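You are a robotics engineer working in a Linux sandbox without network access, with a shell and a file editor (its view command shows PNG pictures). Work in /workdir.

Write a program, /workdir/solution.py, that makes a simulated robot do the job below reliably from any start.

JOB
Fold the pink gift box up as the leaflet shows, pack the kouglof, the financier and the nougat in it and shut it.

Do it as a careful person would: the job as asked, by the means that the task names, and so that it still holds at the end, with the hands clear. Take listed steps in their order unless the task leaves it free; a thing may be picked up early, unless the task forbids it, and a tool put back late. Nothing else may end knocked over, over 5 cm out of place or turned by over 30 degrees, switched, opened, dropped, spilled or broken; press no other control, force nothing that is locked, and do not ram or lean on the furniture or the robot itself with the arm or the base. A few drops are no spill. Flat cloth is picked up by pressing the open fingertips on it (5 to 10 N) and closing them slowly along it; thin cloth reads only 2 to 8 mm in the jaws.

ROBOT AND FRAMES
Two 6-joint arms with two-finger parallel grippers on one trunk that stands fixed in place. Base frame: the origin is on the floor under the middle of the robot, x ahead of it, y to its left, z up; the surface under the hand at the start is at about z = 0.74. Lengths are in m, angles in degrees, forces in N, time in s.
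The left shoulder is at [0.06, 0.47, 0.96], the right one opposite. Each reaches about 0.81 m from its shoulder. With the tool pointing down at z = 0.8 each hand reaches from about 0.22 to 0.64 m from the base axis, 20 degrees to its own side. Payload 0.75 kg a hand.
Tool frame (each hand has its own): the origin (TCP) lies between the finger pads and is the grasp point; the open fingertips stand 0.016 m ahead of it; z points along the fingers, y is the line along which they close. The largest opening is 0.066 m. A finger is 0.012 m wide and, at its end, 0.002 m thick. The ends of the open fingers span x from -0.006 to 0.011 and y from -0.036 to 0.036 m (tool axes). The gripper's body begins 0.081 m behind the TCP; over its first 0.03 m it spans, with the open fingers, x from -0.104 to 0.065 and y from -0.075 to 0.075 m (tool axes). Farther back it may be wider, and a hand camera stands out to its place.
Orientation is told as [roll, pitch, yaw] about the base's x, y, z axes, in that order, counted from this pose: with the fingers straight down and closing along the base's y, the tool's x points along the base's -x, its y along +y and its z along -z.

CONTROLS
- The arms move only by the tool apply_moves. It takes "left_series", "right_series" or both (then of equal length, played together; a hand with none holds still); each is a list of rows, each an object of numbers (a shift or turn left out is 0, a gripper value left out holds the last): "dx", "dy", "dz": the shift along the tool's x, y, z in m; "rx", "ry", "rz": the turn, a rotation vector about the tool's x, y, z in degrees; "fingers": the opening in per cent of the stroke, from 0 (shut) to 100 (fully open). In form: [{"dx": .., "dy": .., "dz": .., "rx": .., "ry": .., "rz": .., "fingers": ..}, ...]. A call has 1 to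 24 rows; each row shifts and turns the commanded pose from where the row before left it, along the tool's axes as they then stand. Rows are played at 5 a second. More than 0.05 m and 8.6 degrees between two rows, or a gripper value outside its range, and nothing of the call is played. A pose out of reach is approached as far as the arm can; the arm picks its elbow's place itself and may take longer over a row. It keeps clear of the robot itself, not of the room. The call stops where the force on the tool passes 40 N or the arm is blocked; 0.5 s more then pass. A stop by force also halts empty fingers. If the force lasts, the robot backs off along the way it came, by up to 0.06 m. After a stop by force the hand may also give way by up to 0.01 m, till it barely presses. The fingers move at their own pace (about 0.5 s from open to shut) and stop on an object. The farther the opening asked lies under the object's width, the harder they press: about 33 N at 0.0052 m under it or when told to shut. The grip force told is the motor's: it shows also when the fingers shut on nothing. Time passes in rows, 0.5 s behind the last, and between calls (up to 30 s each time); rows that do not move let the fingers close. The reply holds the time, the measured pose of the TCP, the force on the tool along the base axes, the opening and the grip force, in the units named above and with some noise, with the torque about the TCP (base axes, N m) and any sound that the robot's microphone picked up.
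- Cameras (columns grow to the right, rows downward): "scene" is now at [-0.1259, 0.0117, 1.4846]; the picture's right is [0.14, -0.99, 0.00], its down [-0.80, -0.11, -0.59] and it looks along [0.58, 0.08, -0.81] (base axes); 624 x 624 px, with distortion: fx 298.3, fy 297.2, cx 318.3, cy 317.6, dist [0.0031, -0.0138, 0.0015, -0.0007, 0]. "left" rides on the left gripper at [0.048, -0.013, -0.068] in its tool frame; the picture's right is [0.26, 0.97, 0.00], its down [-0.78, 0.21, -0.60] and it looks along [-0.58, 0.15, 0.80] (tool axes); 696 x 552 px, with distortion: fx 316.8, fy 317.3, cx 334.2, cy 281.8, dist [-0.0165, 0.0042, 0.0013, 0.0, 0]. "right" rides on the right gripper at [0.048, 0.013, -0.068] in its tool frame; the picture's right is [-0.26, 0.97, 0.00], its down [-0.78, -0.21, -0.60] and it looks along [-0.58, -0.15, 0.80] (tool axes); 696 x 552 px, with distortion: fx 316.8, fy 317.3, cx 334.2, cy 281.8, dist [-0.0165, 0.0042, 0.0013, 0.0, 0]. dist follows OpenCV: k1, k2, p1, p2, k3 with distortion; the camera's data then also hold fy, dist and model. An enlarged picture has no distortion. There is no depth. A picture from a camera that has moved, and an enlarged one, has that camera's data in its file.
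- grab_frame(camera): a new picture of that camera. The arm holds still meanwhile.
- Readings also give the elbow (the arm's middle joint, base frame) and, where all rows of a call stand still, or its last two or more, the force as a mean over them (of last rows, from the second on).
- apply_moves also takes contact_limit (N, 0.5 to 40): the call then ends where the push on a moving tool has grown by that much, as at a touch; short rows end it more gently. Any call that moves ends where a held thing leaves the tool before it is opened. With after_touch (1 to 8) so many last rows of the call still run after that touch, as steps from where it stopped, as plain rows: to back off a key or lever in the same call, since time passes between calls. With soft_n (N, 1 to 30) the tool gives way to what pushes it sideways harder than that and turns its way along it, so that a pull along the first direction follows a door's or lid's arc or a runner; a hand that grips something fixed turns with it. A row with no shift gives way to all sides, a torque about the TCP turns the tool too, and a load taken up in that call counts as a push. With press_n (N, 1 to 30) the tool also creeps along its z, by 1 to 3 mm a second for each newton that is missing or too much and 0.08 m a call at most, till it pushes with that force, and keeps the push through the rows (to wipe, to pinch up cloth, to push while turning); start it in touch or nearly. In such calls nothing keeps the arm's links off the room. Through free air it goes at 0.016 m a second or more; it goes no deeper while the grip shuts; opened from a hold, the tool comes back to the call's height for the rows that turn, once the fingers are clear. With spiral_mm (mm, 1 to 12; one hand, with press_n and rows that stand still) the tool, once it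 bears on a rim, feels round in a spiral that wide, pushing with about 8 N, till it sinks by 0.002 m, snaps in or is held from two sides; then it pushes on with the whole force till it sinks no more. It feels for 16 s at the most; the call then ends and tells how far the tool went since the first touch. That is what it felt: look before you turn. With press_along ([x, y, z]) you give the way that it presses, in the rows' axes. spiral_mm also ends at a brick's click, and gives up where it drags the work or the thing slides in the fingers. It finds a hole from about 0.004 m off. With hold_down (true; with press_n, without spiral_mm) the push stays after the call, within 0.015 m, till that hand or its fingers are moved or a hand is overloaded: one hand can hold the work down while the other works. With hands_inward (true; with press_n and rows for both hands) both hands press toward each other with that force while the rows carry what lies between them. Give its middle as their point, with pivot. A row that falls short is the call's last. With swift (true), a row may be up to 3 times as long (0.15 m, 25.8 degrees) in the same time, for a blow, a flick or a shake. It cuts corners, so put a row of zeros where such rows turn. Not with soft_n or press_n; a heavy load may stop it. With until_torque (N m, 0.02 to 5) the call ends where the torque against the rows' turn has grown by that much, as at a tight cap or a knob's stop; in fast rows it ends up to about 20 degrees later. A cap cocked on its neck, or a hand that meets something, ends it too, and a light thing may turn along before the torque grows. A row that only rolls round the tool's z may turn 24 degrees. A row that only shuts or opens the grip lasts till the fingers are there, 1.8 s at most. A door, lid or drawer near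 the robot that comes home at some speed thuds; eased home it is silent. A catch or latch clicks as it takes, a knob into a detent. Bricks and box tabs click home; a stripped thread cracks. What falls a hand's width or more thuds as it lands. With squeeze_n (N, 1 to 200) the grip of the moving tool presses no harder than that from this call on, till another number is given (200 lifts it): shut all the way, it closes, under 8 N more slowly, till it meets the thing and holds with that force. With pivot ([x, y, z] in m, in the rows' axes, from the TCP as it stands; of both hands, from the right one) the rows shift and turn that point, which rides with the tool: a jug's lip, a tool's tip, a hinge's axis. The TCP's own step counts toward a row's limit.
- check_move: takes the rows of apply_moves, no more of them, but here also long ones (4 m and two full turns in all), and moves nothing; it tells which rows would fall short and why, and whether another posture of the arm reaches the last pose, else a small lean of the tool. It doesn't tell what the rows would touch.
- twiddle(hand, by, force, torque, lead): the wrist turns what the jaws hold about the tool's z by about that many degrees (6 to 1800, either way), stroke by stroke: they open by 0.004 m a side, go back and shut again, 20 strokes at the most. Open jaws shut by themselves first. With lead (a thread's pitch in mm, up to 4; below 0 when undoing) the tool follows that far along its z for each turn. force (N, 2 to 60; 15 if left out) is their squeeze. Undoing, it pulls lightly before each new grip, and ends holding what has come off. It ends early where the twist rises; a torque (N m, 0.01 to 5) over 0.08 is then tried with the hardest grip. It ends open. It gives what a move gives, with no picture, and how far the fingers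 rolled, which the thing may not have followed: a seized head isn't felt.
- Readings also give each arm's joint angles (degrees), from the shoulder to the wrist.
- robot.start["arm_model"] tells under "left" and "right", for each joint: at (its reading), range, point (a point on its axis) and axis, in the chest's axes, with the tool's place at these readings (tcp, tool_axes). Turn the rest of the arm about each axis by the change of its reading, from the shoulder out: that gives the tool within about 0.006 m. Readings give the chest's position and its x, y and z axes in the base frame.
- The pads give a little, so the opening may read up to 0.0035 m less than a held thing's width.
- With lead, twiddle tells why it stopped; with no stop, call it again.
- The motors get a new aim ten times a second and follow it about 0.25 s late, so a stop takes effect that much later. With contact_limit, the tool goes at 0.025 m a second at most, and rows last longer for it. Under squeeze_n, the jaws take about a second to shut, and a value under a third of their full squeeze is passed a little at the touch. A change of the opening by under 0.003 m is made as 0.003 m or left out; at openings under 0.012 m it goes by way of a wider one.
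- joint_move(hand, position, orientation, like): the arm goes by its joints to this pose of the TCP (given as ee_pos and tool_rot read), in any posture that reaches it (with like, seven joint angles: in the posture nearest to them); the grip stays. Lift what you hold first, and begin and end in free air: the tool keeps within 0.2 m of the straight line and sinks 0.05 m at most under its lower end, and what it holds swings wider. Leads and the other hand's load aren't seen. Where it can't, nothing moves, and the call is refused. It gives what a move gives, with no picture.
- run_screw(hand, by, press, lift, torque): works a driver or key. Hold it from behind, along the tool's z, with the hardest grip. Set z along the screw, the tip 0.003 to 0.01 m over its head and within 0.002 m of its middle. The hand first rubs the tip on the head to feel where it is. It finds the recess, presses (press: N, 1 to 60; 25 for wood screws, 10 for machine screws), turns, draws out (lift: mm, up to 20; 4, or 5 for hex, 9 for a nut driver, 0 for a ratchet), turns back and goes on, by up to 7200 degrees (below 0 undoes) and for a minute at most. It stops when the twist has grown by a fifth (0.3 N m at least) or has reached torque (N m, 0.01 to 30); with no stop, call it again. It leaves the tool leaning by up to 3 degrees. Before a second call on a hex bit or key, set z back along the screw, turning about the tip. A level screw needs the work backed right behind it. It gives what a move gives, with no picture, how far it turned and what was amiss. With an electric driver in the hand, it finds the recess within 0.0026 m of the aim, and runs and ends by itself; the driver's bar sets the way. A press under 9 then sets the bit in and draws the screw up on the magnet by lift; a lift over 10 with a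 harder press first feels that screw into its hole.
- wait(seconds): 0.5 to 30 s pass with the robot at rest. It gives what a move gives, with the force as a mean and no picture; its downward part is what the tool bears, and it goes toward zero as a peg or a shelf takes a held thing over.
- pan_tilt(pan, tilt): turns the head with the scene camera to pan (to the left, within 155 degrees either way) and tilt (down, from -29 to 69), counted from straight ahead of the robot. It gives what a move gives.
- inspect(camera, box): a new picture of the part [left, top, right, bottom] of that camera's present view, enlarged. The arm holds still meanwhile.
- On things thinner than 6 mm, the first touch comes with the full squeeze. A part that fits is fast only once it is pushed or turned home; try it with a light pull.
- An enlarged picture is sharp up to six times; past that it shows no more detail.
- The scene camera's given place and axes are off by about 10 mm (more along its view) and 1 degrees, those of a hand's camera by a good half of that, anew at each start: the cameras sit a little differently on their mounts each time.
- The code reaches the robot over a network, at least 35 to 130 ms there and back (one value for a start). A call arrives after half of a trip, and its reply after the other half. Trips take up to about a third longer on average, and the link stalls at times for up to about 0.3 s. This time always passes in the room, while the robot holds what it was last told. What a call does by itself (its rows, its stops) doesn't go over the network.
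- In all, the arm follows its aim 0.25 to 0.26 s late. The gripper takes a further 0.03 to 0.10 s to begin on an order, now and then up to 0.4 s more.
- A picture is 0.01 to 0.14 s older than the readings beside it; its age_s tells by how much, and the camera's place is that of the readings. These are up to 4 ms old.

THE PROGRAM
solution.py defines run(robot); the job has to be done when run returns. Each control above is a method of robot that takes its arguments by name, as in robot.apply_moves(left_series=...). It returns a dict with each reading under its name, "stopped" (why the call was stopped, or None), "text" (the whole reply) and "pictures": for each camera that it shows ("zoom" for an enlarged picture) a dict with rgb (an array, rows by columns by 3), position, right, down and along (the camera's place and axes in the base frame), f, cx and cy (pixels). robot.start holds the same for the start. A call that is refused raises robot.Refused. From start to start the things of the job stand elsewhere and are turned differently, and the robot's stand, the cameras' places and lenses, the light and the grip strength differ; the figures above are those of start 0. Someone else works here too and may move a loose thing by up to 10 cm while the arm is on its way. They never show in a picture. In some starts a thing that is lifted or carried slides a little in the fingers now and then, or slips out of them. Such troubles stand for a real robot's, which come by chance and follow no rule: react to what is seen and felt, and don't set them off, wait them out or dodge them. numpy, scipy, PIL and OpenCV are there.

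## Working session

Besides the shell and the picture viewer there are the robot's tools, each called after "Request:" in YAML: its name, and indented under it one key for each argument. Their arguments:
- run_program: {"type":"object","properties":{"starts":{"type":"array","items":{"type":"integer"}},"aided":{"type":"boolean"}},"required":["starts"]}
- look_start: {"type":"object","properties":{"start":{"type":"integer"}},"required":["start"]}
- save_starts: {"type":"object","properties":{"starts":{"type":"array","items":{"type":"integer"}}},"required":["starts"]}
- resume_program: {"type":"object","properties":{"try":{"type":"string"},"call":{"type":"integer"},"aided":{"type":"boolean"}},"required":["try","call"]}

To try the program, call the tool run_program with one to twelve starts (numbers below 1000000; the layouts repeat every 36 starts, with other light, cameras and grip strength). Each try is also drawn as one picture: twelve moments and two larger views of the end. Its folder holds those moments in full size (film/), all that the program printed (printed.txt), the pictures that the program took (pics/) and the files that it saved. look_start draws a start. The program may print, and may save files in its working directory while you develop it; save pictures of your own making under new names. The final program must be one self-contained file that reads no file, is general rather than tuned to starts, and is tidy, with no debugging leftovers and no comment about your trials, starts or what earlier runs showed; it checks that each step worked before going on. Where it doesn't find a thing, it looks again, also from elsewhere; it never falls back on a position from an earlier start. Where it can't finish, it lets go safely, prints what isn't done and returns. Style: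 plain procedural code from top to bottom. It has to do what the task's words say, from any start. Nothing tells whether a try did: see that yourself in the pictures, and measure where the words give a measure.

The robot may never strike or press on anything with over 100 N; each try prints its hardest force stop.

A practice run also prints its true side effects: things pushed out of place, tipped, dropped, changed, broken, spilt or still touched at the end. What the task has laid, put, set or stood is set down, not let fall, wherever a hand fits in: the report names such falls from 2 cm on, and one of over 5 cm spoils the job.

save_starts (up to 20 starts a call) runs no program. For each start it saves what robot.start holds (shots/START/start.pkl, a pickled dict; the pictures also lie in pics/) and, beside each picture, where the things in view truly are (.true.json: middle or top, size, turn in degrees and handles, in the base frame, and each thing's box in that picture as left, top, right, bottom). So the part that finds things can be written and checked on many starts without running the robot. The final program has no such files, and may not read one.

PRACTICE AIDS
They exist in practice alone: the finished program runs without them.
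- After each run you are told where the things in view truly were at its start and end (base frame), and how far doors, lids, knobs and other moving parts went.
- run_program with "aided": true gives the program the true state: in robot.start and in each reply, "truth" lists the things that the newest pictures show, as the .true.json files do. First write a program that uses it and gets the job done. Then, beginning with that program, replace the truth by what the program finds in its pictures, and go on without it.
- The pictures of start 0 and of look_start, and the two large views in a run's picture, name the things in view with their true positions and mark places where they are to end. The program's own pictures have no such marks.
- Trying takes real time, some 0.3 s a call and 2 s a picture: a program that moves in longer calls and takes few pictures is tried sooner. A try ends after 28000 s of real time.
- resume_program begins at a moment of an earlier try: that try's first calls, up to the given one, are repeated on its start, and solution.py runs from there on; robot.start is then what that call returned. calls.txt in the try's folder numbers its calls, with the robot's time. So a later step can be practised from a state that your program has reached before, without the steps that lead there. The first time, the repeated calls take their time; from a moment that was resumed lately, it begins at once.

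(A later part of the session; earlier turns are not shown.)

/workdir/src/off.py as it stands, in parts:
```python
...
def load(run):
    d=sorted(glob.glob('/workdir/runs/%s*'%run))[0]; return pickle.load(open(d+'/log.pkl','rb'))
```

```bash
cd /workdir; cat src/b_see.py src/c_cal.py
```

```text
# ---------------------------------------------------------------- box model

def panel_table():
    """Each panel's parent, a point on its hinge, the way it points and its outline, on the flat blank."""
    def mirrored(half):
        return half + [(-u, v) for u, v in reversed(half)]

    panels = {
        "floor": (None, (0, 0), (0, 1), mirrored([(108.2, -51.5), (108.2, 51.5)])),
        "front": ("floor", (0, -51.5), (0, -1),
                  mirrored([(4, -98.6), (9, -102.5), (11, -108.8), (105.3, -108.8), (105.3, -51.5)])),
        "back": ("floor", (0, 51.5), (0, 1), mirrored([(105.3, 51.5), (105.3, 109.3)])),
        "lid": ("back", (0, 109.3), (0, 1), mirrored([(97.3, 109.3), (97.3, 209)])),
        "flap": ("lid", (0, 209), (0, 1),
                 mirrored([(92.2, 209), (92.2, 238), (89.5, 249), (82, 257.5), (70, 260.8)])),
    }
    ear = [(105.3, 54.3), (148.5, 54.3), (152.5, 58), (152.5, 91), (127.3, 105.2), (105.3, 106.7)]
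    wing = [(97.3, 111.5), (105, 113), (117, 119.5), (130, 132.5), (145.7, 154.5), (145.7, 185.5), (97.3, 202)]
    for side, s in (("left", -1), ("right", 1)):
        for name, parent, hinge, outline in (
                ("front ear", "front", 105.3, [(u, -v) for u, v in reversed(ear)]),
                ("back ear", "back", 105.3, ear),
                ("wing", "lid", 97.3, wing),
                ("outer", "floor", 108.2, [(108.2, -52.5), (166.3, -52.5), (166.3, 52.5), (108.2, 52.5)]),
                ("top", side + " outer", 166.3, [(166.3, -48.5), (173.2, -48.5), (173.2, 48.5), (166.3, 48.5)]),
                ("inner", side + " top", 173.2, [(173.2, -48.3), (229, -46), (229, -9.5), (231.5, -9.5),
                                                 (231.5, 9.5), (229, 9.5), (229, 46), (173.2, 48.3)])):
            panels[side + " " + name] = (parent, (s * hinge, 0), (s, 0), [(s * u, v) for u, v in outline[::s]])
    return {name: SimpleNamespace(parent=parent, hinge=vec(*hinge, CARD / 2), outward=vec(*outward, 0),
                                  outline=np.array([(u, v, CARD / 2) for u, v in outline]))
            for name, (parent, hinge, outward, outline) in panels.items()}


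PANELS = panel_table()
HINGES = list(PANELS)[1:]


def placements(box):
    """For each panel, the rotation and shift that take it from the flat blank into the room."""
    placed = {"floor": (turn(Z, box["yaw"]), vec(box["x"], box["y"], TABLE))}
    for name in HINGES:
        panel = PANELS[name]
        axes, shift = placed[panel.parent]
        fold = turn(vec(panel.outward[1], -panel.outward[0], 0), box[name])
        placed[name] = axes @ fold, shift + axes @ (panel.hinge - fold @ panel.hinge)
    return placed


def flat_box(x, y, yaw):
    return {"x": x, "y": y, "yaw": yaw, **dict.fromkeys(HINGES, 0.0)}


def corners(box):
    return [PANELS[name].outline @ axes.T + shift for name, (axes, shift) in placements(box).items()]


def at(u, v, z):
    """A point of the box frame, in the room."""
    return vec(state.box["x"], state.box["y"], TABLE) + along(u, v, z)


def along(u, v, z):
    """A direction of the box frame, in the room."""
    return turn(Z, state.box["yaw"]) @ vec(u, v, z)


def border_samples(spacing=5.0):
    """Points on the panels' borders: their panel's number, place and direction on the flat blank."""
    samples = []
    for number, panel in enumerate(PANELS.values()):
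        for a, b in zip(panel.outline, np.roll(panel.outline, -1, axis=0)):
            count = int(np.linalg.norm(b - a) / spacing)
            samples += [(number, *(a + (b - a) * (i + 0.5) / count), *unit(b - a)) for i in range(count)]
    samples = np.array(samples)
    return samples[:, 0].astype(int), samples[:, 1:4], samples[:, 4:]


BORDER_PANEL, BORDER_POINT, BORDER_WAY = border_samples()


def border(box, eye, chosen=slice(None)):
    """Border points on the faces that look toward `eye`, and the border's direction at each."""
    placed = placements(box).values()
    axes = np.array([p[0] for p in placed])[BORDER_PANEL[chosen]]
    points = np.einsum("nij,nj->ni", axes, BORDER_POINT[chosen]) + np.array([p[1] for p in placed])[BORDER_PANEL[chosen]]
    facing = np.sign(np.sum((eye - points) * axes[:, :, 2], axis=1, keepdims=True))
    return points + axes[:, :, 2] * facing * CARD / 2, np.einsum("nij,nj->ni", axes, BORDER_WAY[chosen])


# ---------------------------------------------------------------- pictures

def as_view(picture, camera):
    """A picture with its lens and told place; for a hand's camera also its place in the tool."""
    left, _, right = np.linalg.svd(np.array([picture["right"], picture["down"], picture["along"]]).T)
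    rgb = cv2.GaussianBlur(picture["rgb"].astype(np.float32), (0, 0), 0.7)
    view = SimpleNamespace(camera=camera, rgb=rgb, told=(1000 * np.array(picture["position"]), left @ right),
                           focal=vec(picture["f"], picture.get("fy", picture["f"])),
                           centre=vec(picture["cx"], picture["cy"]), dist=picture.get("dist", [0] * 5))
    if camera in HANDS:
        point, axes = read_pose(camera)
        view.joints = read_joints(camera)
        view.told = axes.T @ (view.told[0] - point), axes.T @ view.told[1]
    view.pose = camera_pose(view)
    return view


def camera_pose(view, mount=None, offset=None):
    mount = state.mounts[view.camera] if mount is None else mount
    point, axes = view.told[0] + view.told[1] @ mount[3:], view.told[1] @ turn(mount[:3], 1)
    if view.camera not in HANDS:
        return point, axes
    tips, tool = forward(view.camera, view.joints + (state.arms[view.camera].offset if offset is None else offset))
    return tips + tool @ point, tool @ axes


def project(view, points, pose=None):
    origin, axes = pose or view.pose
    local = (points - origin) @ axes
    x, y = np.moveaxis(np.clip(local[..., :2] / np.maximum(local[..., 2:], 1), -1.8, 1.8), -1, 0)
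    k1, k2, p1, p2, k3 = view.dist
    r2 = np.minimum(x * x + y * y, 2.4)
    gain = 1 + k1 * r2 + k2 * r2 ** 2 + k3 * r2 ** 3
    return view.centre + view.focal * np.stack([x * gain + 2 * p1 * x * y + p2 * (r2 + 2 * x * x),
                                                y * gain + p1 * (r2 + 2 * y * y) + 2 * p2 * x * y], -1)


def sample(image, pixels):
    pixels = pixels.astype(np.float32)
    return cv2.remap(image, pixels[..., 0], pixels[..., 1], cv2.INTER_LINEAR, borderMode=cv2.BORDER_CONSTANT)


def photograph(camera):
    return as_view(call("grab_frame", camera=camera)["pictures"][camera], camera)


def close_up(points, margin=25):
    """An enlarged picture of the head camera that holds these points."""
    pixels = project(state.overview, np.asarray(points))
    low, high = pixels.min(0), pixels.max(0)
    size = state.overview.rgb.shape[0]
    half = int(min(max(52, (high - low).max() / 2 + margin / 3), size / 2 - 1))
    u, v = np.clip((low + high) / 2, half, size - half).astype(int).tolist()
    reply = call("inspect", camera="scene", box=[u - half, v - half, u + half, v + half])
    return as_view(reply["pictures"]["zoom"], "scene")


def blueness(rgb):
    return np.log((rgb[..., 2] + 8) / (rgb[..., 1] + 8))


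def pink_score(rgb):
    """+1 on the card's pink, -1 on wood and gold, 0 on what is dark or grey."""
    redness = np.log((rgb[..., 0] + 8) / (rgb[..., 1] + 8))
    blue, lit = blueness(rgb), rgb[..., 0] > 105
    needed = 0.085 * np.clip((255 - rgb[..., 1]) / 35, 0.2, 1)
    pink = lit & (blue > -0.085) & (redness > needed) & (redness + blue > needed * 1.15)
    return pink.astype(np.float32) - (lit & (blue < -0.1))


def silhouette(outlines, shape):
    mask = np.zeros(shape[:2], np.uint8)
    for outline in outlines:
        cv2.fillPoly(mask, [np.round(outline * 8).astype(np.int32)], 1, shift=3)
    return mask


def search(view, box, reach, turns, cell=4.0):
    """The shift and turn on the table that lay the box's silhouette best on the pink in a picture."""
    eye, size = view.pose[0], int(310 / cell)
    span = int(reach / cell) + size
    grid = np.arange(-span, span + 1) * cell
    gx, gy = np.meshgrid(box["x"] + grid, box["y"] + grid)
    score = pink_score(sample(view.rgb, project(view, np.dstack([gx, gy, np.full_like(gx, TABLE + CARD)]))))
    found = []
    for yaw in box["yaw"] + np.asarray(turns):
        shadows = [eye[:2] + (c[:, :2] - eye[:2]) * (eye[2] - TABLE - CARD) / (eye[2] - c[:, 2:])
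                   for c in corners({**box, "yaw": yaw})]
        inside = silhouette([(s - (box["x"], box["y"])) / cell + size for s in shadows], (2 * size + 1,) * 2)
        around = cv2.dilate(inside, np.ones((13, 13), np.uint8))
        template = 2 * inside.astype(np.float32) - around
        _, best, _, (i, j) = cv2.minMaxLoc(cv2.matchTemplate(score, template, cv2.TM_CCORR))
        found.append((best / around.sum(), grid[i + size], grid[j + size], yaw))
    quality, dx, dy, yaw = max(found)
    return {**box, "x": box["x"] + dx, "y": box["y"] + dy, "yaw": yaw}, quality


def find_edges(view, box, reach, pose=None):
    """Where the pink ends near the box's predicted silhouette: sample numbers, pixels and normals."""
    pose = pose or view.pose
    points, ways = border(box, pose[0])
    pixels = project(view, points, pose)
    tangent = project(view, points + ways, pose) - pixels
    normals = tangent[:, ::-1] * (1, -1) / (np.linalg.norm(tangent, axis=1, keepdims=True) + 1e-9)
    outlines = [np.linspace(c, np.roll(c, -1, axis=0), 4, endpoint=False, axis=1).reshape(-1, 3) for c in corners(box)]
    mask = silhouette([project(view, o, pose) for o in outlines], view.rgb.shape)
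    scale = view.focal[0] / np.maximum((points - pose[0]) @ pose[1][:, 2], 40)[:, None]

    def covered(millimetres):
        return sample(mask, (pixels + normals * scale * millimetres)[None])[0] > 0

    normals *= np.where(covered(3) & ~covered(-3), -1, 1)[:, None]
    free = covered(-3) & ~covered(3) & ~covered(6)
    steps = np.arange(-reach - 4, reach + 4.1, 0.5)
    colours = sample(view.rgb, pixels[:, None] + normals[:, None] * steps[:, None])
    blue, score = blueness(colours), pink_score(colours)
    valid = (score[:, :-16] > 0) & (colours[:, 16:, 0] > 100) & (blue[:, :-16] - blue[:, 16:] > 0.045)
    strength = np.where(valid, colours[:, 6:-10, 2] - colours[:, 10:-6, 2] + 60 * (blue[:, 5:-11] - blue[:, 11:-5]), 0)
    weights = np.maximum(strength - 0.75 * strength.max(1, keepdims=True), 0)
    weights *= np.abs(np.arange(weights.shape[1]) - strength.argmax(1)[:, None]) < 4
    chosen = np.flatnonzero(free & (strength.max(1) > 7))
    shift = weights[chosen] @ steps[8:-8] / weights[chosen].sum(1)
    return chosen, pixels[chosen] + normals[chosen] * shift[:, None], normals[chosen]


def edge_errors(view, box, edges, pose=None):
    pose = pose or view.pose
    chosen, pixels, normals = edges
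    return np.sum((project(view, border(box, pose[0], chosen)[0], pose) - pixels) * normals, axis=1)


def robust_fit(errors, spread, noise):
    """Parameters, near zero by `spread`, that make the errors small; outliers count little."""
    def residuals(x):
        e = errors(x * spread) / noise
        return np.r_[np.sign(e) * np.sqrt(np.log1p(e * e)), x]

    return least_squares(residuals, np.zeros(len(spread)), diff_step=None, max_nfev=15, xtol=1e-4).x * spread


def fit_box(view, box, spreads, reaches=(16, 8, 4, 3)):
    """Fit the named entries of the box to a picture; also tell which border samples agree."""
    names, spread, start = list(spreads), vec(*spreads.values()), dict(box)
    for reach in reaches:
        edges = find_edges(view, box, reach)
        if len(edges[0]) < 12:
            return start, []

        def changed(x):
            return {**start, **{name: start[name] + d for name, d in zip(names, x)}}

        box = changed(robust_fit(lambda x: edge_errors(view, changed(x), edges), spread, max(1.0, reach / 4)))
    return box, edges[0][np.abs(edge_errors(view, box, edges)) < 1.5]


def fit_camera(view, box, reaches):
    """The camera's pose as the flat blank's outline tells it, and the edges that tell so."""
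    pose = view.pose
    for reach in reaches:
        edges = find_edges(view, box, reach, pose)
        if len(edges[0]) < 30:
            return None

        def changed(x, start=pose):
            return start[0] + x[3:], start[1] @ turn(x[:3], 1)

        pose = changed(robust_fit(lambda x: edge_errors(view, box, edges, changed(x)), vec(3, 3, 3, 15, 15, 15),
                                  max(0.7, reach / 5)))
    good = np.abs(edge_errors(view, box, edges, pose)) < 1.5
    return tuple(part[good] for part in edges) if good.sum() > max(30, 0.6 * len(good)) else None


# ---------------------------------------------------------------- calibration

MOUNT_SPREAD = {"scene": vec(1, 1, 1, 8, 8, 12), "left": vec(0.6, 0.6, 0.6, 4, 4, 6), "right": vec(0.6, 0.6, 0.6, 4, 4, 6)}
OFFSET_SPREAD = vec(1.5, 1.5, 1.5, 3, 3, 3)


def park_key(hand):
    return key((270, 430 * HANDS[hand], 985), TOOL_DOWN, OPEN)


def find_blank():
    """Look for the flat blank on the whole table."""
    for _ in range(3):
        state.overview = photograph("scene")
        box, quality = search(state.overview, flat_box(360, 160, -90), 260, range(-180, 180, 4))
        if quality > 0.3:
            return box
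    raise Trouble("the flat box is not in sight")


def survey_poses(hand, count):
    """Poses, as unlike as may be, from which a hand's camera looks down on the blank."""
    far = max(540, max(c[:, 0].max() for c in corners(state.box)) - 20)
    found = []
    for (u, v), height, azimuth, tilt, spin in itertools.product(
            ((-130, 50), (0, 110), (130, 50)), (95, 165), range(0, 360, 45), (12, 30, 46), range(0, 360, 45)):
        axes = tool_axes(direction(azimuth, tilt), direction(spin, 90))
        look = axes @ unit((-0.3, 0, 0.95))
        if look[2] > -0.78:
            continue
        pose = at(u, v, 0) + look * height / look[2], axes
        wrist = pose[0] - axes @ WRIST_TO_TIPS
        q = inverse(hand, pose)
        if (reachable(hand, pose, 14) and abs(q[3]) < 95 and q[4] > 25 and pose[0][0] > 235
                and max(wrist[0], pose[0][0] + 60) + 50 < far and np.linalg.norm(wrist - shoulder(hand)) > 260):
            found.append(q)
    if len(found) < 3 * count:
        raise Trouble("the %s hand cannot look at the blank" % hand)
    found = np.array(found)
    scaled = found / (25, 35, 60, 35, 35, 90)
    picked = [np.argmin(np.abs(scaled - np.median(scaled, axis=0)).sum(1))]
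    while len(picked) < count:
        picked.append(np.argmax(np.linalg.norm(scaled[:, None] - scaled[picked], axis=2).min(1)))
    return [forward(hand, q) for q in sorted(found[picked], key=lambda q: q[5] + q[3] / 2)]


def adjust(shots):
    """Fit the joints' offsets, the cameras' mounts and the blank's place to all edges seen so far."""
    cameras, boxes = list(state.mounts), list({id(box): box for _, box, _ in shots}.values())
    spread = np.r_[np.concatenate([MOUNT_SPREAD[c] for c in cameras]), OFFSET_SPREAD, OFFSET_SPREAD,
                   np.tile((30, 30, 4), len(boxes))]
    starts = [vec(box["x"], box["y"], box["yaw"]) for box in boxes]

    def apply(x):
        state.mounts = dict(zip(cameras, x[:18].reshape(3, 6)))
        for hand, offset in zip(HANDS, x[18:30].reshape(2, 6)):
            state.arms[hand].offset = offset
        for box, start, change in zip(boxes, starts, x[30:].reshape(-1, 3)):
            box["x"], box["y"], box["yaw"] = start + change
        for view, _, _ in shots:
            view.pose = camera_pose(view)

    def errors(x):
        apply(x)
        return np.concatenate([edge_errors(*shot) for shot in shots])

    rough = least_squares(lambda x: np.r_[errors(x * spread) / 3, x], np.zeros(len(spread)), loss="soft_l1",
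                          max_nfev=25).x
    apply(least_squares(lambda x: np.r_[errors(x * spread) / 1.5, x / 2], rough, loss="cauchy", max_nfev=25).x * spread)
    return [np.median(np.abs(edge_errors(*shot))) for shot in shots]


def survey_shot(view, box):
    """Match one picture with the flat blank, though its camera's place is known only roughly."""
    told = view.pose
    seen, _ = search(view, box, 70, range(-12, 13, 2))
    back = turn(Z, box["yaw"] - seen["yaw"])
    view.pose = back @ (told[0] - (seen["x"], seen["y"], 0)) + (box["x"], box["y"], 0), back @ told[1]
    edges = fit_camera(view, box, (24, 14, 8, 4, 3))
    view.pose = told
    return edges and (view, box, edges)


def calibrate(hand):
    """Learn where the hand really is from how its camera sees the flat blank."""
    arm = state.arms[hand]
    box = find_blank()
    shots = [survey_shot(close_up(np.vstack(corners(box))), box)]
    state.box = box
    for pose in survey_poses(hand, 8):
        play({hand: swing(hand, key(*pose, OPEN)) + [key(*pose, OPEN)]})
        shots.append(survey_shot(photograph(hand), box))
    play({hand: swing(hand, park_key(hand))})
    state.shots += [shot for shot in shots if shot]
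    misfits = adjust(state.shots)
    print(hand, np.round(misfits, 2), [len(s[2][0]) for s in state.shots], np.round(arm.offset, 2), np.round(state.mounts[hand], 1))
    state.overview.pose = camera_pose(state.overview)
    for name, other in state.arms.items():
        other.joints = inverse(name, other.aim)
        other.aim = forward(name, other.joints + other.offset - getattr(other, "known", 0))
        other.joints, other.known = inverse(name, other.aim), other.offset


def begin(robot):
    state.robot, state.reading, state.shots = robot, robot.start, []
    state.arms = {hand: new_arm(hand) for hand in HANDS}
    state.mounts = {camera: np.zeros(6) for camera in MOUNT_SPREAD}
    play({hand: swing(hand, park_key(hand)) for hand in HANDS})
    call("pan_tilt", pan=10, tilt=53)
```

```bash
cd /workdir; cat src/d_ops.py src/dbg.py src/t3.py src/off.py
```

```text
# ---------------------------------------------------------------- folding by one hand

def look(**spreads):
    """Find the box again, and the angles of the named hinges."""
    spreads = {"x": 15, "y": 15, "yaw": 5, **{k.replace("_", " "): v for k, v in spreads.items()}}
    view = close_up(np.vstack(corners(state.box)), 60)
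    guess, quality = search(view, state.box, 40, range(-12, 13, 2))
    state.box, agreed = fit_box(view, guess, spreads)
    print('#%d' % D.n, 'seen', short(state.box), 'q %.2f %d' % (quality, len(agreed)), '| true', short(truth_box()))
    t = truth_box()
    state.box.update({h: t[h] for h in HINGES})


def crease_frame(hand, name, offset, camera_way):
    """A function that gives waypoints in the plane across a flat panel's crease.

    It takes the point (outward, up) from the crease, the elevation of the hand's
    shaft over the outward direction, and which tip is meant: -1 inner, 1 outer, 0 between.
    """
    panel = PANELS[name]
    outward = along(*panel.outward)
    origin = at(*(panel.hinge[:2] + np.abs(panel.outward[1::-1]) * offset), 0)
    sign = np.sign(tool_axes(Z, outward)[:, 0] @ camera_way)

    def waypoint(out, up, elevation, opening, tip=0, down=0, real=None):
        shaft = outward * cos(elevation) + Z * sin(elevation)
        across = outward * sin(elevation) - Z * cos(elevation)
        point = origin + outward * out + Z * up - across * tip * (real or opening) / 2
        return key(point, tool_axes(shaft, sign * across), opening, -Z * down)

    return waypoint


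def arrive(hand, goal, height=110):
    above = key(goal.pose[0] * (1, 1, 0) + Z * (TABLE + height), goal.pose[1], goal.opening)
    play({hand: swing(hand, above)})
    move(hand, goal, step=20)
    settle(hand)


def rise(hand, height=110):
    point, axes = state.arms[hand].aim
    move(hand, key(point * (1, 1, 0) + Z * (TABLE + height), axes))


# ---- development aids
import pickle, base64, zlib, time
np.set_printoptions(linewidth=200, suppress=True, precision=1)
D = SimpleNamespace(n=0, log=[], views=[], truth={}, last=[], t0=time.time())
_call = call
def call(name, **arguments):
    r = _call(name, **arguments); D.n += 1
    if r.get('pictures'):
        D.last = r.get('truth', [])
        for t in D.last: D.truth[t['name'].replace('pink gift box ', '')] = t
    if name == 'apply_moves':
        D.log.append((D.n, [k[:-7] for k in arguments if k.endswith('_series')], {h: (a.command, a.aim, a.push, a.way.copy(), a.sag.copy(), a.offset.copy(), a.opening) for h, a in state.arms.items()},
                      {k: v for k, v in r.items() if k not in ('pictures', 'truth', 'text')}))
        if r.get('sound') or r.get('sounds'): print('   SOUND call', D.n, r.get('sound') or r.get('sounds'))
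        elif any(w in r['text'] for w in ('click', 'thud', 'crack', 'heard')): print('   SOUND call', D.n, [l for l in r['text'].split('\n') if any(w in l for w in ('click', 'thud', 'crack', 'heard'))])
    return r
_as_view = as_view
def as_view(picture, camera):
    v = _as_view(picture, camera)
    D.views.append((D.n, camera, picture, {k: x for k, x in state.reading.items() if k not in ('pictures', 'truth', 'text')}, dict(getattr(state, 'box', {})), D.last, dict(state.mounts), {h: a.offset for h, a in state.arms.items()}))
    return v
def dump():
    pickle.dump((D.log, D.views), open('log.pkl', 'wb'))
def mark(name):
    s = {k: v for k, v in vars(state).items() if k not in ('robot', 'reading', 'shots')}
    if 'overview' in s: s['overview'] = SimpleNamespace(**{**vars(s['overview']), 'rgb': np.zeros((624, 1, 1), 'u1')})
    open('mark_%s.txt' % name, 'w').write(base64.b64encode(zlib.compress(pickle.dumps((D.n, s)))).decode())
    print('MARK', name, 'call', D.n, 'clock', state.reading.get('clock'), 'real %.0f' % (time.time() - D.t0))
def restore(robot):
    D.n, s = pickle.loads(zlib.decompress(base64.b64decode(RESUME)))
    vars(state).update(s); state.robot = robot; state.shots = []; state.reading = robot.start
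    if 'left_ee_pos' not in robot.start: call('wait', seconds=0.5)
NAMES = {'front wall': 'front', 'back wall': 'back', 'tuck flap': 'flap'}
for _s in ('left', 'right'): NAMES.update({_s + ' outer wall': _s + ' outer', _s + ' wall top': _s + ' top', _s + ' inner wall': _s + ' inner', _s + ' lid wing': _s + ' wing'})
def truth_box(last=None, box=None):
    b = dict(box if box is not None else state.box); last = D.last if last is None else last
    for t in last:
        n = t['name'].replace('pink gift box ', '')
        if n == 'pink gift box': b['x'], b['y'], b['yaw'], b['tilt'] = t['centre'][0] * 1000, t['centre'][1] * 1000, t['yaw'], t['tilt']
        if 'now' in t and NAMES.get(n, n) in PANELS: b[NAMES.get(n, n)] = t['now']
    return b
def short(b):
    return '(%.0f %.0f %.1f%s) ' % (b['x'], b['y'], b['yaw'], ' tilt %s' % b['tilt'] if b.get('tilt') else '') + ', '.join('%s %.0f' % (''.join(w[0] for w in h.split()) if ' ' in h else h, b[h]) for h in HINGES if abs(b[h]) > 1.4)
def peek(tag, points=None, keep=True):
    v = close_up(np.vstack(corners(state.box)) if points is None else points, 40)
    b = truth_box(); print('#%d' % D.n, tag, short(b))
    if keep: state.box = b
    return v
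def tell(hand, tag=''):
    a = state.arms[hand]; B = turn(Z, state.box['yaw']); p, R = actual(hand)
    print('   ', tag, hand[0], 'tip', B.T @ (p - at(0, 0, 0)), 'err', B.T @ (p - a.aim[0]), 'F', B.T @ force(hand), 'gap %.1f %.1fN' % (gap(hand), state.reading[hand + '_finger_force']))
def share(hand,w):
    a,b=w(0,0,90,0).pose[0],w(1,0,90,0).pose[0]
    return np.array(state.reading[hand+'_moment'])@np.cross(b-a,Z)*1000/33
def scoop(hand,name,offset,cam,width,lean=45,squeeze=6,down=14,clear=5,rate=4):
    w=crease_frame(hand,name,offset,cam); o=width+clear-OPEN; e=85.5
    arrive(hand,w(o+OPEN,9,e,OPEN,1)); m0=share(hand,w)
    move(hand,w(o+OPEN,0,e,OPEN,1),w(o+OPEN,0,e,OPEN,1,down-3),step=4); tell(hand,'pressed')
    while e<91:
        m=share(hand,w)-m0; print('     e %.1f m %.1f Fz %.1f z %.1f'%(e,m,force(hand)[2],actual(hand)[0][2]-TABLE))
        if m<-0.45*force(hand)[2]: break
        e+=0.4; move(hand,w(o+OPEN,0,e,OPEN,1,down-3))
    real=width-o
    move(hand,*[w(o,3,e,real-12,-1,down,real)]*4,step=2,squeeze_n=squeeze); tell(hand,'squeezed')
    P=[w(30,0,90,0).pose[0]]
    move(hand,*[w(o,3.5,a,real-14,-1,down,real-2) for a in np.arange(e+rate,90+lean+1,rate)]); tell(hand,'lean'); peek('',P,False)
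    g=gap(hand)
    move(hand,w(o,3.5,90+lean,g,-1,0,g),w(o,10,90+lean,OPEN,-1,0,g),squeeze_n=200); 
    move(hand,w(o,60,90+lean,OPEN,-1),w(o,110,90,OPEN,-1))
def run(robot):
    try:
        restore(robot)
        scoop('left','front',-35,-Y,57.3,lean=35); look(front=20); mark('s2')
        scoop('left','left inner',25,X,55.8,lean=40); look(left_inner=20,left_top=20); mark('s1')
    except Trouble as e: print('TROUBLE',e)
    finally: dump()
import sys,glob
src=open('/workdir/solution.py').read(); exec(src)
def load(run):
    d=sorted(glob.glob('/workdir/runs/%s*'%run))[0]; return pickle.load(open(d+'/log.pkl','rb'))
```

View /workdir/start0/pics/000_scene.png

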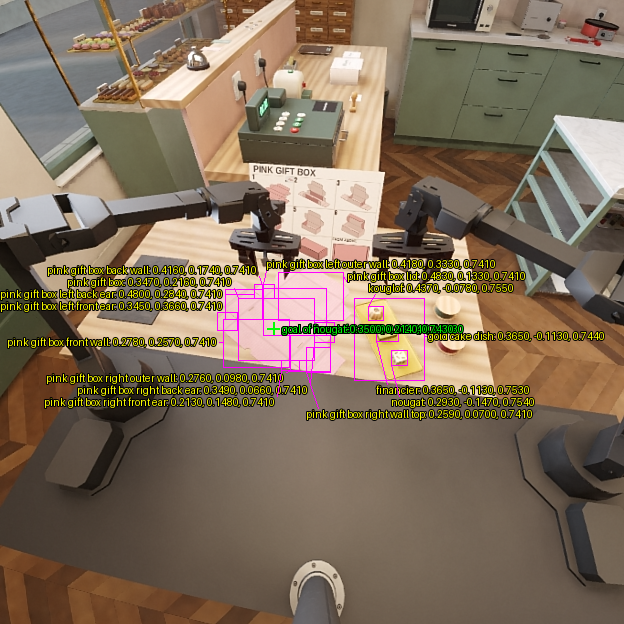

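```bash
cd /workdir; ls pics runs/022_start8 runs/022_start8/film runs/002_start0/pics shots/8 shots/8/pics; cat runs/022_start8/printed.txt; cat shots/8/pics/000_scene.true.json | python3 -c "
import json,sys
for t in json.load(sys.stdin): print(t)"
```

```text
pics:

runs/002_start0/pics:
000_left.json
000_left.png
000_right.json
000_right.png
000_scene.json
000_scene.png
001_zoom.json
001_zoom.png
002_zoom.json
002_zoom.png
003_zoom.json
003_zoom.png

runs/022_start8:
calls.txt
film
film.png
log.pkl
mark_s2.txt
pics
printed.txt
solution.py

runs/022_start8/film:
00_82s.png
01_82s.png
02_90s.png
03_90s.png
04_96s.png
05_96s.png
06_101s.png
07_101s.png
08_109s.png
09_109s.png
10_113s.png
11_113s.png

shots/8:
pics
start.pkl

shots/8/pics:
000_left.json
000_left.png
000_left.true.json
000_right.json
000_right.png
000_right.true.json
000_scene.json
000_scene.png
000_scene.true.json
    pressed l tip [-36.  -81.4   0.3] err [-1.  -0.5 -2.3] F [ 0.2  1.7 11.1] gap 65.9 0.0N
     e 85.5 m -12.4 Fz 11.1 z 0.3
    squeezed l tip [-36.2 -80.9   0.3] err [-1.2 -2.7 -0.3] F [-6.5 -8.3 21.2] gap 62.9 4.4N
    lean l tip [-35.9 -69.   17.3] err [-0.9  2.8 -3.4] F [-2.9 -2.1 12.9] gap 46.3 0.1N
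#51  (376 146 -91.0) 
#54 seen (386 148 -90.8)  q 0.77 252 | true (379 145 -91.0) 
MARK s2 call 54 clock 103.4 real 29
TROUBLE the left arm does not reach [414. 348. 791.]
time_s
things
```

View /workdir/runs/002_start0/pics/001_zoom.png

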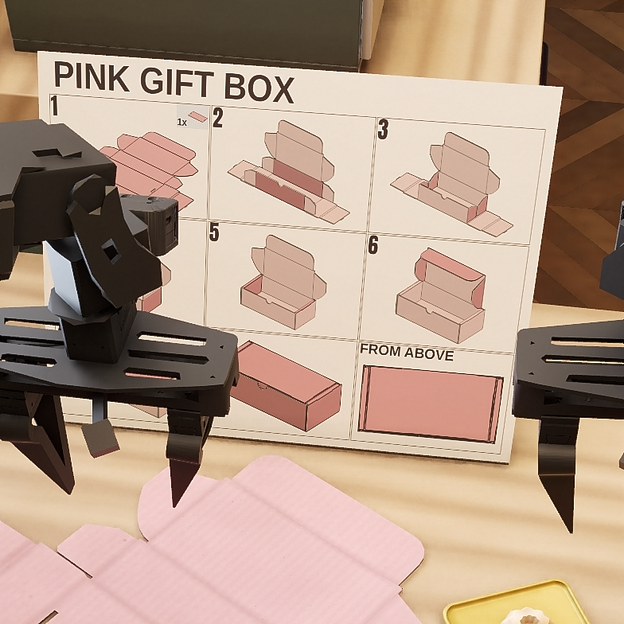

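```bash
cd /workdir; cat shots/8/pics/000_scene.true.json | python3 -c "
import json,sys
for t in json.load(sys.stdin)['things']: print(t)"; cat src/t2.py; cat dev/mont.py
```

```text
{'name': 'pink gift box', 'centre': [0.377, 0.146, 0.741], 'size': [0.216, 0.103, 0.003], 'yaw': -91.0, 'tilt': 0, 'foot_top_z': [0.74, 0.743], 'box': [225, 279, 302, 310]}
{'name': 'kouglof', 'centre': [0.586, -0.151, 0.755], 'size': [0.046, 0.046, 0.023], 'yaw': 110.0, 'tilt': 0, 'foot_top_z': [0.744, 0.767], 'box': [353, 235, 367, 247]}
{'name': 'pink gift box inside', 'top': [0.381, 0.146, 0.743], 'size': [0.172, 0.076], 'yaw': -91.0}
{'name': 'financier', 'centre': [0.51, -0.178, 0.753], 'size': [0.056, 0.028, 0.018], 'yaw': 110.0, 'tilt': 0, 'foot_top_z': [0.744, 0.762], 'box': [361, 251, 381, 264]}
{'name': 'nougat', 'centre': [0.435, -0.205, 0.754], 'size': [0.032, 0.032, 0.021], 'yaw': 110.0, 'tilt': 0, 'foot_top_z': [0.744, 0.765], 'box': [375, 269, 390, 283]}
{'name': 'pink gift box front wall', 'centre': [0.297, 0.148, 0.741], 'moves': 'turns', 'axis': [0.02, 1.0, 0.0], 'pivot': [0.325, 0.147, 0.741], 'now': 0.0, 'shut_open': [90.0, 0.0], 'box': [222, 307, 299, 327]}
{'name': 'pink gift box right front ear', 'centre': [0.295, 0.021, 0.741], 'handles': [[0.299, 0.004, 0.741]], 'moves': 'turns', 'axis': [-1.0, 0.02, 0.0], 'pivot': [0.294, 0.043, 0.741], 'now': -0.0, 'shut_open': [90.0, 0.0], 'box': [298, 309, 316, 326]}
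{'name': 'pink gift box back wall', 'centre': [0.458, 0.145, 0.741], 'moves': 'turns', 'axis': [-0.02, -1.0, 0.0], 'pivot': [0.428, 0.145, 0.741], 'now': -0.0, 'shut_open': [90.0, 0.0], 'box': [232, 263, 302, 280]}
{'name': 'pink gift box left front ear', 'centre': [0.3, 0.275, 0.741], 'handles': [[0.304, 0.292, 0.741]], 'moves': 'turns', 'axis': [1.0, -0.02, 0.0], 'pivot': [0.298, 0.253, 0.741], 'now': -0.0, 'shut_open': [90.0, 0.0], 'box': [207, 308, 226, 324]}
{'name': 'pink gift box right outer wall', 'centre': [0.374, 0.009, 0.741], 'moves': 'turns', 'axis': [-1.0, 0.02, 0.0], 'pivot': [0.375, 0.038, 0.741], 'now': -0.0, 'shut_open': [90.0, 0.0], 'box': [300, 280, 322, 310]}
{'name': 'pink gift box right inner wall', 'centre': [0.373, -0.055, 0.741], 'handles': [[0.373, -0.076, 0.741]], 'moves': 'turns', 'axis': [-1.0, 0.02, 0.0], 'pivot': [0.374, -0.027, 0.741], 'now': 0.0, 'shut_open': [90.0, 0.0], 'box': [323, 281, 343, 309]}
{'name': 'pink gift box left outer wall', 'centre': [0.38, 0.284, 0.741], 'moves': 'turns', 'axis': [1.0, -0.02, 0.0], 'pivot': [0.379, 0.255, 0.741], 'now': -0.0, 'shut_open': [90.0, 0.0], 'box': [205, 278, 231, 308]}
{'name': 'pink gift box right wall top', 'centre': [0.374, -0.023, 0.741], 'moves': 'turns', 'axis': [-1.0, 0.02, 0.0], 'pivot': [0.374, -0.02, 0.741], 'now': -0.0, 'shut_open': [90.0, 0.0], 'box': [321, 281, 324, 309]}
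{'name': 'pink gift box right back ear', 'centre': [0.454, 0.018, 0.741], 'handles': [[0.449, 0.001, 0.741]], 'moves': 'turns', 'axis': [-1.0, 0.02, 0.0], 'pivot': [0.456, 0.04, 0.741], 'now': 0.0, 'shut_open': [90.0, 0.0], 'box': [301, 266, 316, 280]}
{'name': 'pink gift box left wall top', 'centre': [0.38, 0.316, 0.741], 'moves': 'turns', 'axis': [1.0, -0.02, 0.0], 'pivot': [0.38, 0.313, 0.741], 'now': -0.0, 'shut_open': [90.0, 0.0], 'box': [203, 279, 211, 306]}
{'name': 'pink gift box left back ear', 'centre': [0.458, 0.272, 0.741], 'handles': [[0.455, 0.289, 0.741]], 'moves': 'turns', 'axis': [1.0, -0.02, 0.0], 'pivot': [0.46, 0.25, 0.741], 'now': 0.0, 'shut_open': [90.0, 0.0], 'box': [218, 264, 235, 278]}
def scoop(hand,name,offset,cam,width,lean=50,squeeze=8,down=8):
    w=crease_frame(hand,name,offset,cam); o=width+5-OPEN
    arrive(hand,w(o,14,88.5,OPEN,-1)); tell(hand,'above')
    move(hand,w(o,3,88.5,OPEN,-1),w(o,3,88.5,OPEN,-1,down-3),step=4); tell(hand,'pressed')
    real=width-o
    move(hand,w(o,3,88.5,real-5,-1,down,real),w(o,3,88.5,real-5,-1,down,real),w(o,3,88.5,real-5,-1,down,real),step=2,squeeze_n=squeeze); tell(hand,'squeezed')
    P=[w(30,0,90,0).pose[0]]
    for a,b in((90,105),(105,120),(120,90+lean)):
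        move(hand,*[w(o,3.5,e,real-6,-1,down,real-1) for e in np.arange(a+3,b+1,3)]); tell(hand,'lean %d'%b); peek('',P,False)
    move(hand,w(o,3.5,90+lean,OPEN,-1,3),squeeze_n=200); 
    move(hand,w(o,14,90+lean,OPEN,-1),w(o,60,90+lean,OPEN,-1),w(o,110,90,OPEN,-1)); peek('released',P,False)
def roll(hand,name,offset,cam,width,start,tops=(135,)):
    w=crease_frame(hand,name,offset,cam); e0=68
    edge=vec(width*cos(start),width*sin(start)+1.5); depth=min(25,(edge[1]-5)/sin(e0)); tip=edge-depth*vec(cos(e0),sin(e0))
    arrive(hand,w(tip[0]+10,tip[1]+1,e0,OPEN,1)); s=width-depth; P=[w(0,0,90,0).pose[0]]
    move(hand,w(tip[0]+1,tip[1],e0,OPEN,1),step=4)
    ks=[]
    for k in np.linspace(0,1,9)[1:]:
        a=start+(e0-start)*k; t=vec(width*cos(a),width*sin(a)+1.5)-depth*vec(cos(e0),sin(e0))
        ks.append(w(*t,e0,max(0,min(OPEN*(1-k*2),66),depth*math.tan(math.radians(e0-a))-3),1))
    move(hand,*ks,ks[-1],ks[-1],squeeze_n=20); tell(hand,'pinched'); peek('',P,False)
    for top in tops:
        move(hand,*[w(s*cos(e),s*sin(e)+1.5,e,0,0,2) for e in np.linspace(e0,abs(top),12)]); tell(hand,'top'); peek('top %d'%top,P,False)
        if top<0: call('wait',seconds=20)
        e0=78
        move(hand,*[w(s*cos(e),s*sin(e)+1.5,e,0,0,0) for e in np.linspace(abs(top),e0,9)])
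        move(hand,w(s*cos(e0),s*sin(e0)+1.5,e0,40)); peek('let go',P,False)
        if top!=tops[-1]: move(hand,*[w(s*cos(e0),s*sin(e0)+1.5,e0,0)]*3)
    move(hand,w(80*cos(e0),80*sin(e0),e0,40),squeeze_n=200); rise(hand,130)
def run(robot):
    try:
        begin(robot)
        calibrate('left'); calibrate('right'); look(); mark('cal')
        scoop('left','left inner',25,X,55.8); look(left_inner=20,left_top=20); mark('s1')
        roll('left','left inner',25,X,58,state.box['left inner']+state.box['left top']); look(left_inner=20,left_top=20); mark('r1')
        scoop('left','front',-35,-Y,57.3); look(front=20); mark('s2')
        roll('left','front',-35,-Y,57.3,state.box['front'],(135,135.1,-135,140)); look(front=20); mark('r2')
    except Trouble as e: print('TROUBLE',e)
    finally: dump()
#!/usr/bin/env python3
"""mont.py RUN kind [cols] [size] [from] [to] -> /tmp/m.png"""
import sys,glob
from PIL import Image,ImageDraw
run=sorted(glob.glob(f'/workdir/runs/{int(sys.argv[1]):03d}_*'))[0] if sys.argv[1].isdigit() else (sorted(glob.glob('/workdir/runs/*'),key=lambda p:int(p.split('/')[-1].split('_')[0]))[-1] if sys.argv[1]=='L' else sys.argv[1])
kind=sys.argv[2]; cols=int(sys.argv[3]) if len(sys.argv)>3 else 3; sz=int(sys.argv[4]) if len(sys.argv)>4 else 480
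fs=[f for f in glob.glob(run+'/pics/*.png') if any(k in f.split('/')[-1] for k in kind.split(',')) and not f.split('/')[-1].startswith('000')]
fs.sort(key=lambda f:int(f.split('/')[-1].split('_')[0]))
a=int(sys.argv[5]) if len(sys.argv)>5 else 0; b=int(sys.argv[6]) if len(sys.argv)>6 else None
print(run,len(fs)); fs=fs[a:b]
W=Image.new('RGB',(sz*cols,sz*((len(fs)+cols-1)//cols)))
for i,f in enumerate(fs):
    im=Image.open(f); im.thumbnail((sz,sz),Image.LANCZOS); ImageDraw.Draw(im).text((3,3),f.split('/')[-1][:-4],fill=(0,0,255))
    W.paste(im,(sz*(i%cols),sz*(i//cols)))
W.save('/tmp/m.png')
```

```bash
cd /workdir; cat dev/rect.py | head -40; for s in $(seq 0 19); do python3 - <<EOF
import json
T={t['name']:t for t in json.load(open('shots/$s/pics/000_scene.true.json'))['things']}
b=T['pink gift box']; f=T.get('financier',{}); 
print($s,b['centre'][:2],b['yaw'],'dish',f.get('centre',[0,0])[:2],f.get('yaw'),[n for n in T if 'pink' not in n and n not in('kouglof','financier','nougat')])
EOF
done
```

```text
import pickle,numpy as np,cv2
L=pickle.load(open('../runs/005_start8/log.pkl','rb'))
a=np.radians(-91.1); c=np.array([0.3773,0.1462,0.743])
U=np.array([np.cos(a),np.sin(a),0]);V=np.array([-np.sin(a),np.cos(a),0])
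sc=3.0
uu,vv=np.meshgrid(np.arange(-250*sc,250*sc)/sc/1000,np.arange(280*sc,-130*sc,-1)/sc/1000)
X=c+uu[...,None]*U+vv[...,None]*V
out=np.zeros(uu.shape+(3,),np.uint8)
for t in L[1:5]:
    p=t[2]; d=X-p['position']; z=d@p['along']
    x=(p['cx']+p['f']*(d@p['right'])/z).astype('f4'); y=(p['cy']+p['f']*(d@p['down'])/z).astype('f4')
    print(p['f'],p['cx'],p['cy'],p['along'],p.keys())
    w=cv2.remap(p['rgb'],x,y,cv2.INTER_CUBIC); m=(x>2)&(x<621)&(y>2)&(y<621)
    out[m]=w[m]
for k in range(-250,251,50): cv2.line(out,(int((k+250)*sc),0),(int((k+250)*sc),15),(0,0,255),1)
cv2.imwrite('/tmp/r.png',out[...,::-1])
0 [0.347, 0.216] -121.0 dish [0.365, -0.113] 116.0 ['gold cake dish']
1 [0.319, 0.148] -77.0 dish [0.41, -0.235] 110.0 ['gold cake dish']
2 [0.326, 0.11] -89.0 dish [0.513, -0.229] 97.0 []
3 [0.305, 0.18] -99.0 dish [0.462, -0.085] -81.0 ['gold cake dish']
4 [0.347, 0.188] -55.0 dish [0.404, -0.231] -92.0 ['gold cake dish']
5 [0.388, 0.157] -80.0 dish [0.554, -0.155] 98.0 ['twine spool', 'gold cake dish']
6 [0.376, 0.142] -71.0 dish [0.412, -0.244] 97.0 ['gold cake dish', 'twine spool']
7 [0.244, 0.147] -112.0 dish [0.36, -0.209] 107.0 ['gold cake dish', 'twine spool']
8 [0.377, 0.146] -91.0 dish [0.51, -0.178] 110.0 []
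9 [0.247, 0.174] -94.0 dish [0.463, -0.121] -92.0 ['leaflet', 'gold cake dish']
10 [0.218, 0.032] -80.0 dish [0.42, -0.259] 64.0 ['twine spool', 'gold cake dish']
11 [0.318, 0.246] -98.0 dish [0.548, -0.138] 14.0 ['gold cake dish', 'twine spool']
12 [0.285, 0.036] -77.0 dish [0.515, -0.241] 7.0 ['gold cake dish', 'twine spool']
13 [0.455, 0.234] -52.0 dish [0.502, -0.099] 65.0 ['gold cake dish', 'twine spool']
14 [0.346, 0.164] -97.0 dish [0.531, -0.146] -2.0 []
15 [0.313, 0.247] -62.0 dish [0.439, -0.088] -84.0 ['gold cake dish']
16 [0.381, 0.31] -92.0 dish [0.396, -0.099] 70.0 ['gold cake dish', 'twine spool']
17 [0.264, 0.135] -117.0 dish [0.349, -0.213] 116.0 ['gold cake dish']
18 [0.353, 0.27] -114.0 dish [0.412, -0.077] -97.0 ['gold cake dish']
19 [0.295, 0.251] -100.0 dish [0.398, -0.114] 53.0 ['gold cake dish', 'twine spool']
```

```bash
cd /workdir; cat > dev/top.py <<'EOF'
import pickle,numpy as np,cv2,sys
T=[]
for s in range(20):
    p=pickle.load(open(f'/workdir/shots/{s}/start.pkl','rb'))['pictures']['scene']
    xx,yy=np.meshgrid(np.arange(800,80,-3.),np.arange(620,-480,-3.),indexing='ij')
    X=np.dstack([xx,yy,np.full_like(xx,740)])/1000; d=X-p['position']; z=d@p['along']
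    x=(p['cx']+p['f']*(d@p['right'])/z).astype('f4'); y=(p['cy']+p['f']*(d@p['down'])/z).astype('f4')
    w=cv2.remap(p['rgb'],x,y,cv2.INTER_CUBIC).copy()
    for k in range(100,801,100): cv2.line(w,(0,(800-k)//3),(8,(800-k)//3),(0,0,255),1)
    for k in range(-400,601,100): cv2.line(w,((620-k)//3,230 if k else 215),((620-k)//3,240),(255,255,0),1)
    cv2.putText(w,str(s),(12,16),0,0.6,(255,0,0),2); T.append(w)
cv2.imwrite('/tmp/r.png',np.vstack([np.hstack(T[i:i+4]) for i in range(0,20,4)])[...,::-1])
EOF
python3 dev/top.py
```

```text
(no output)
```

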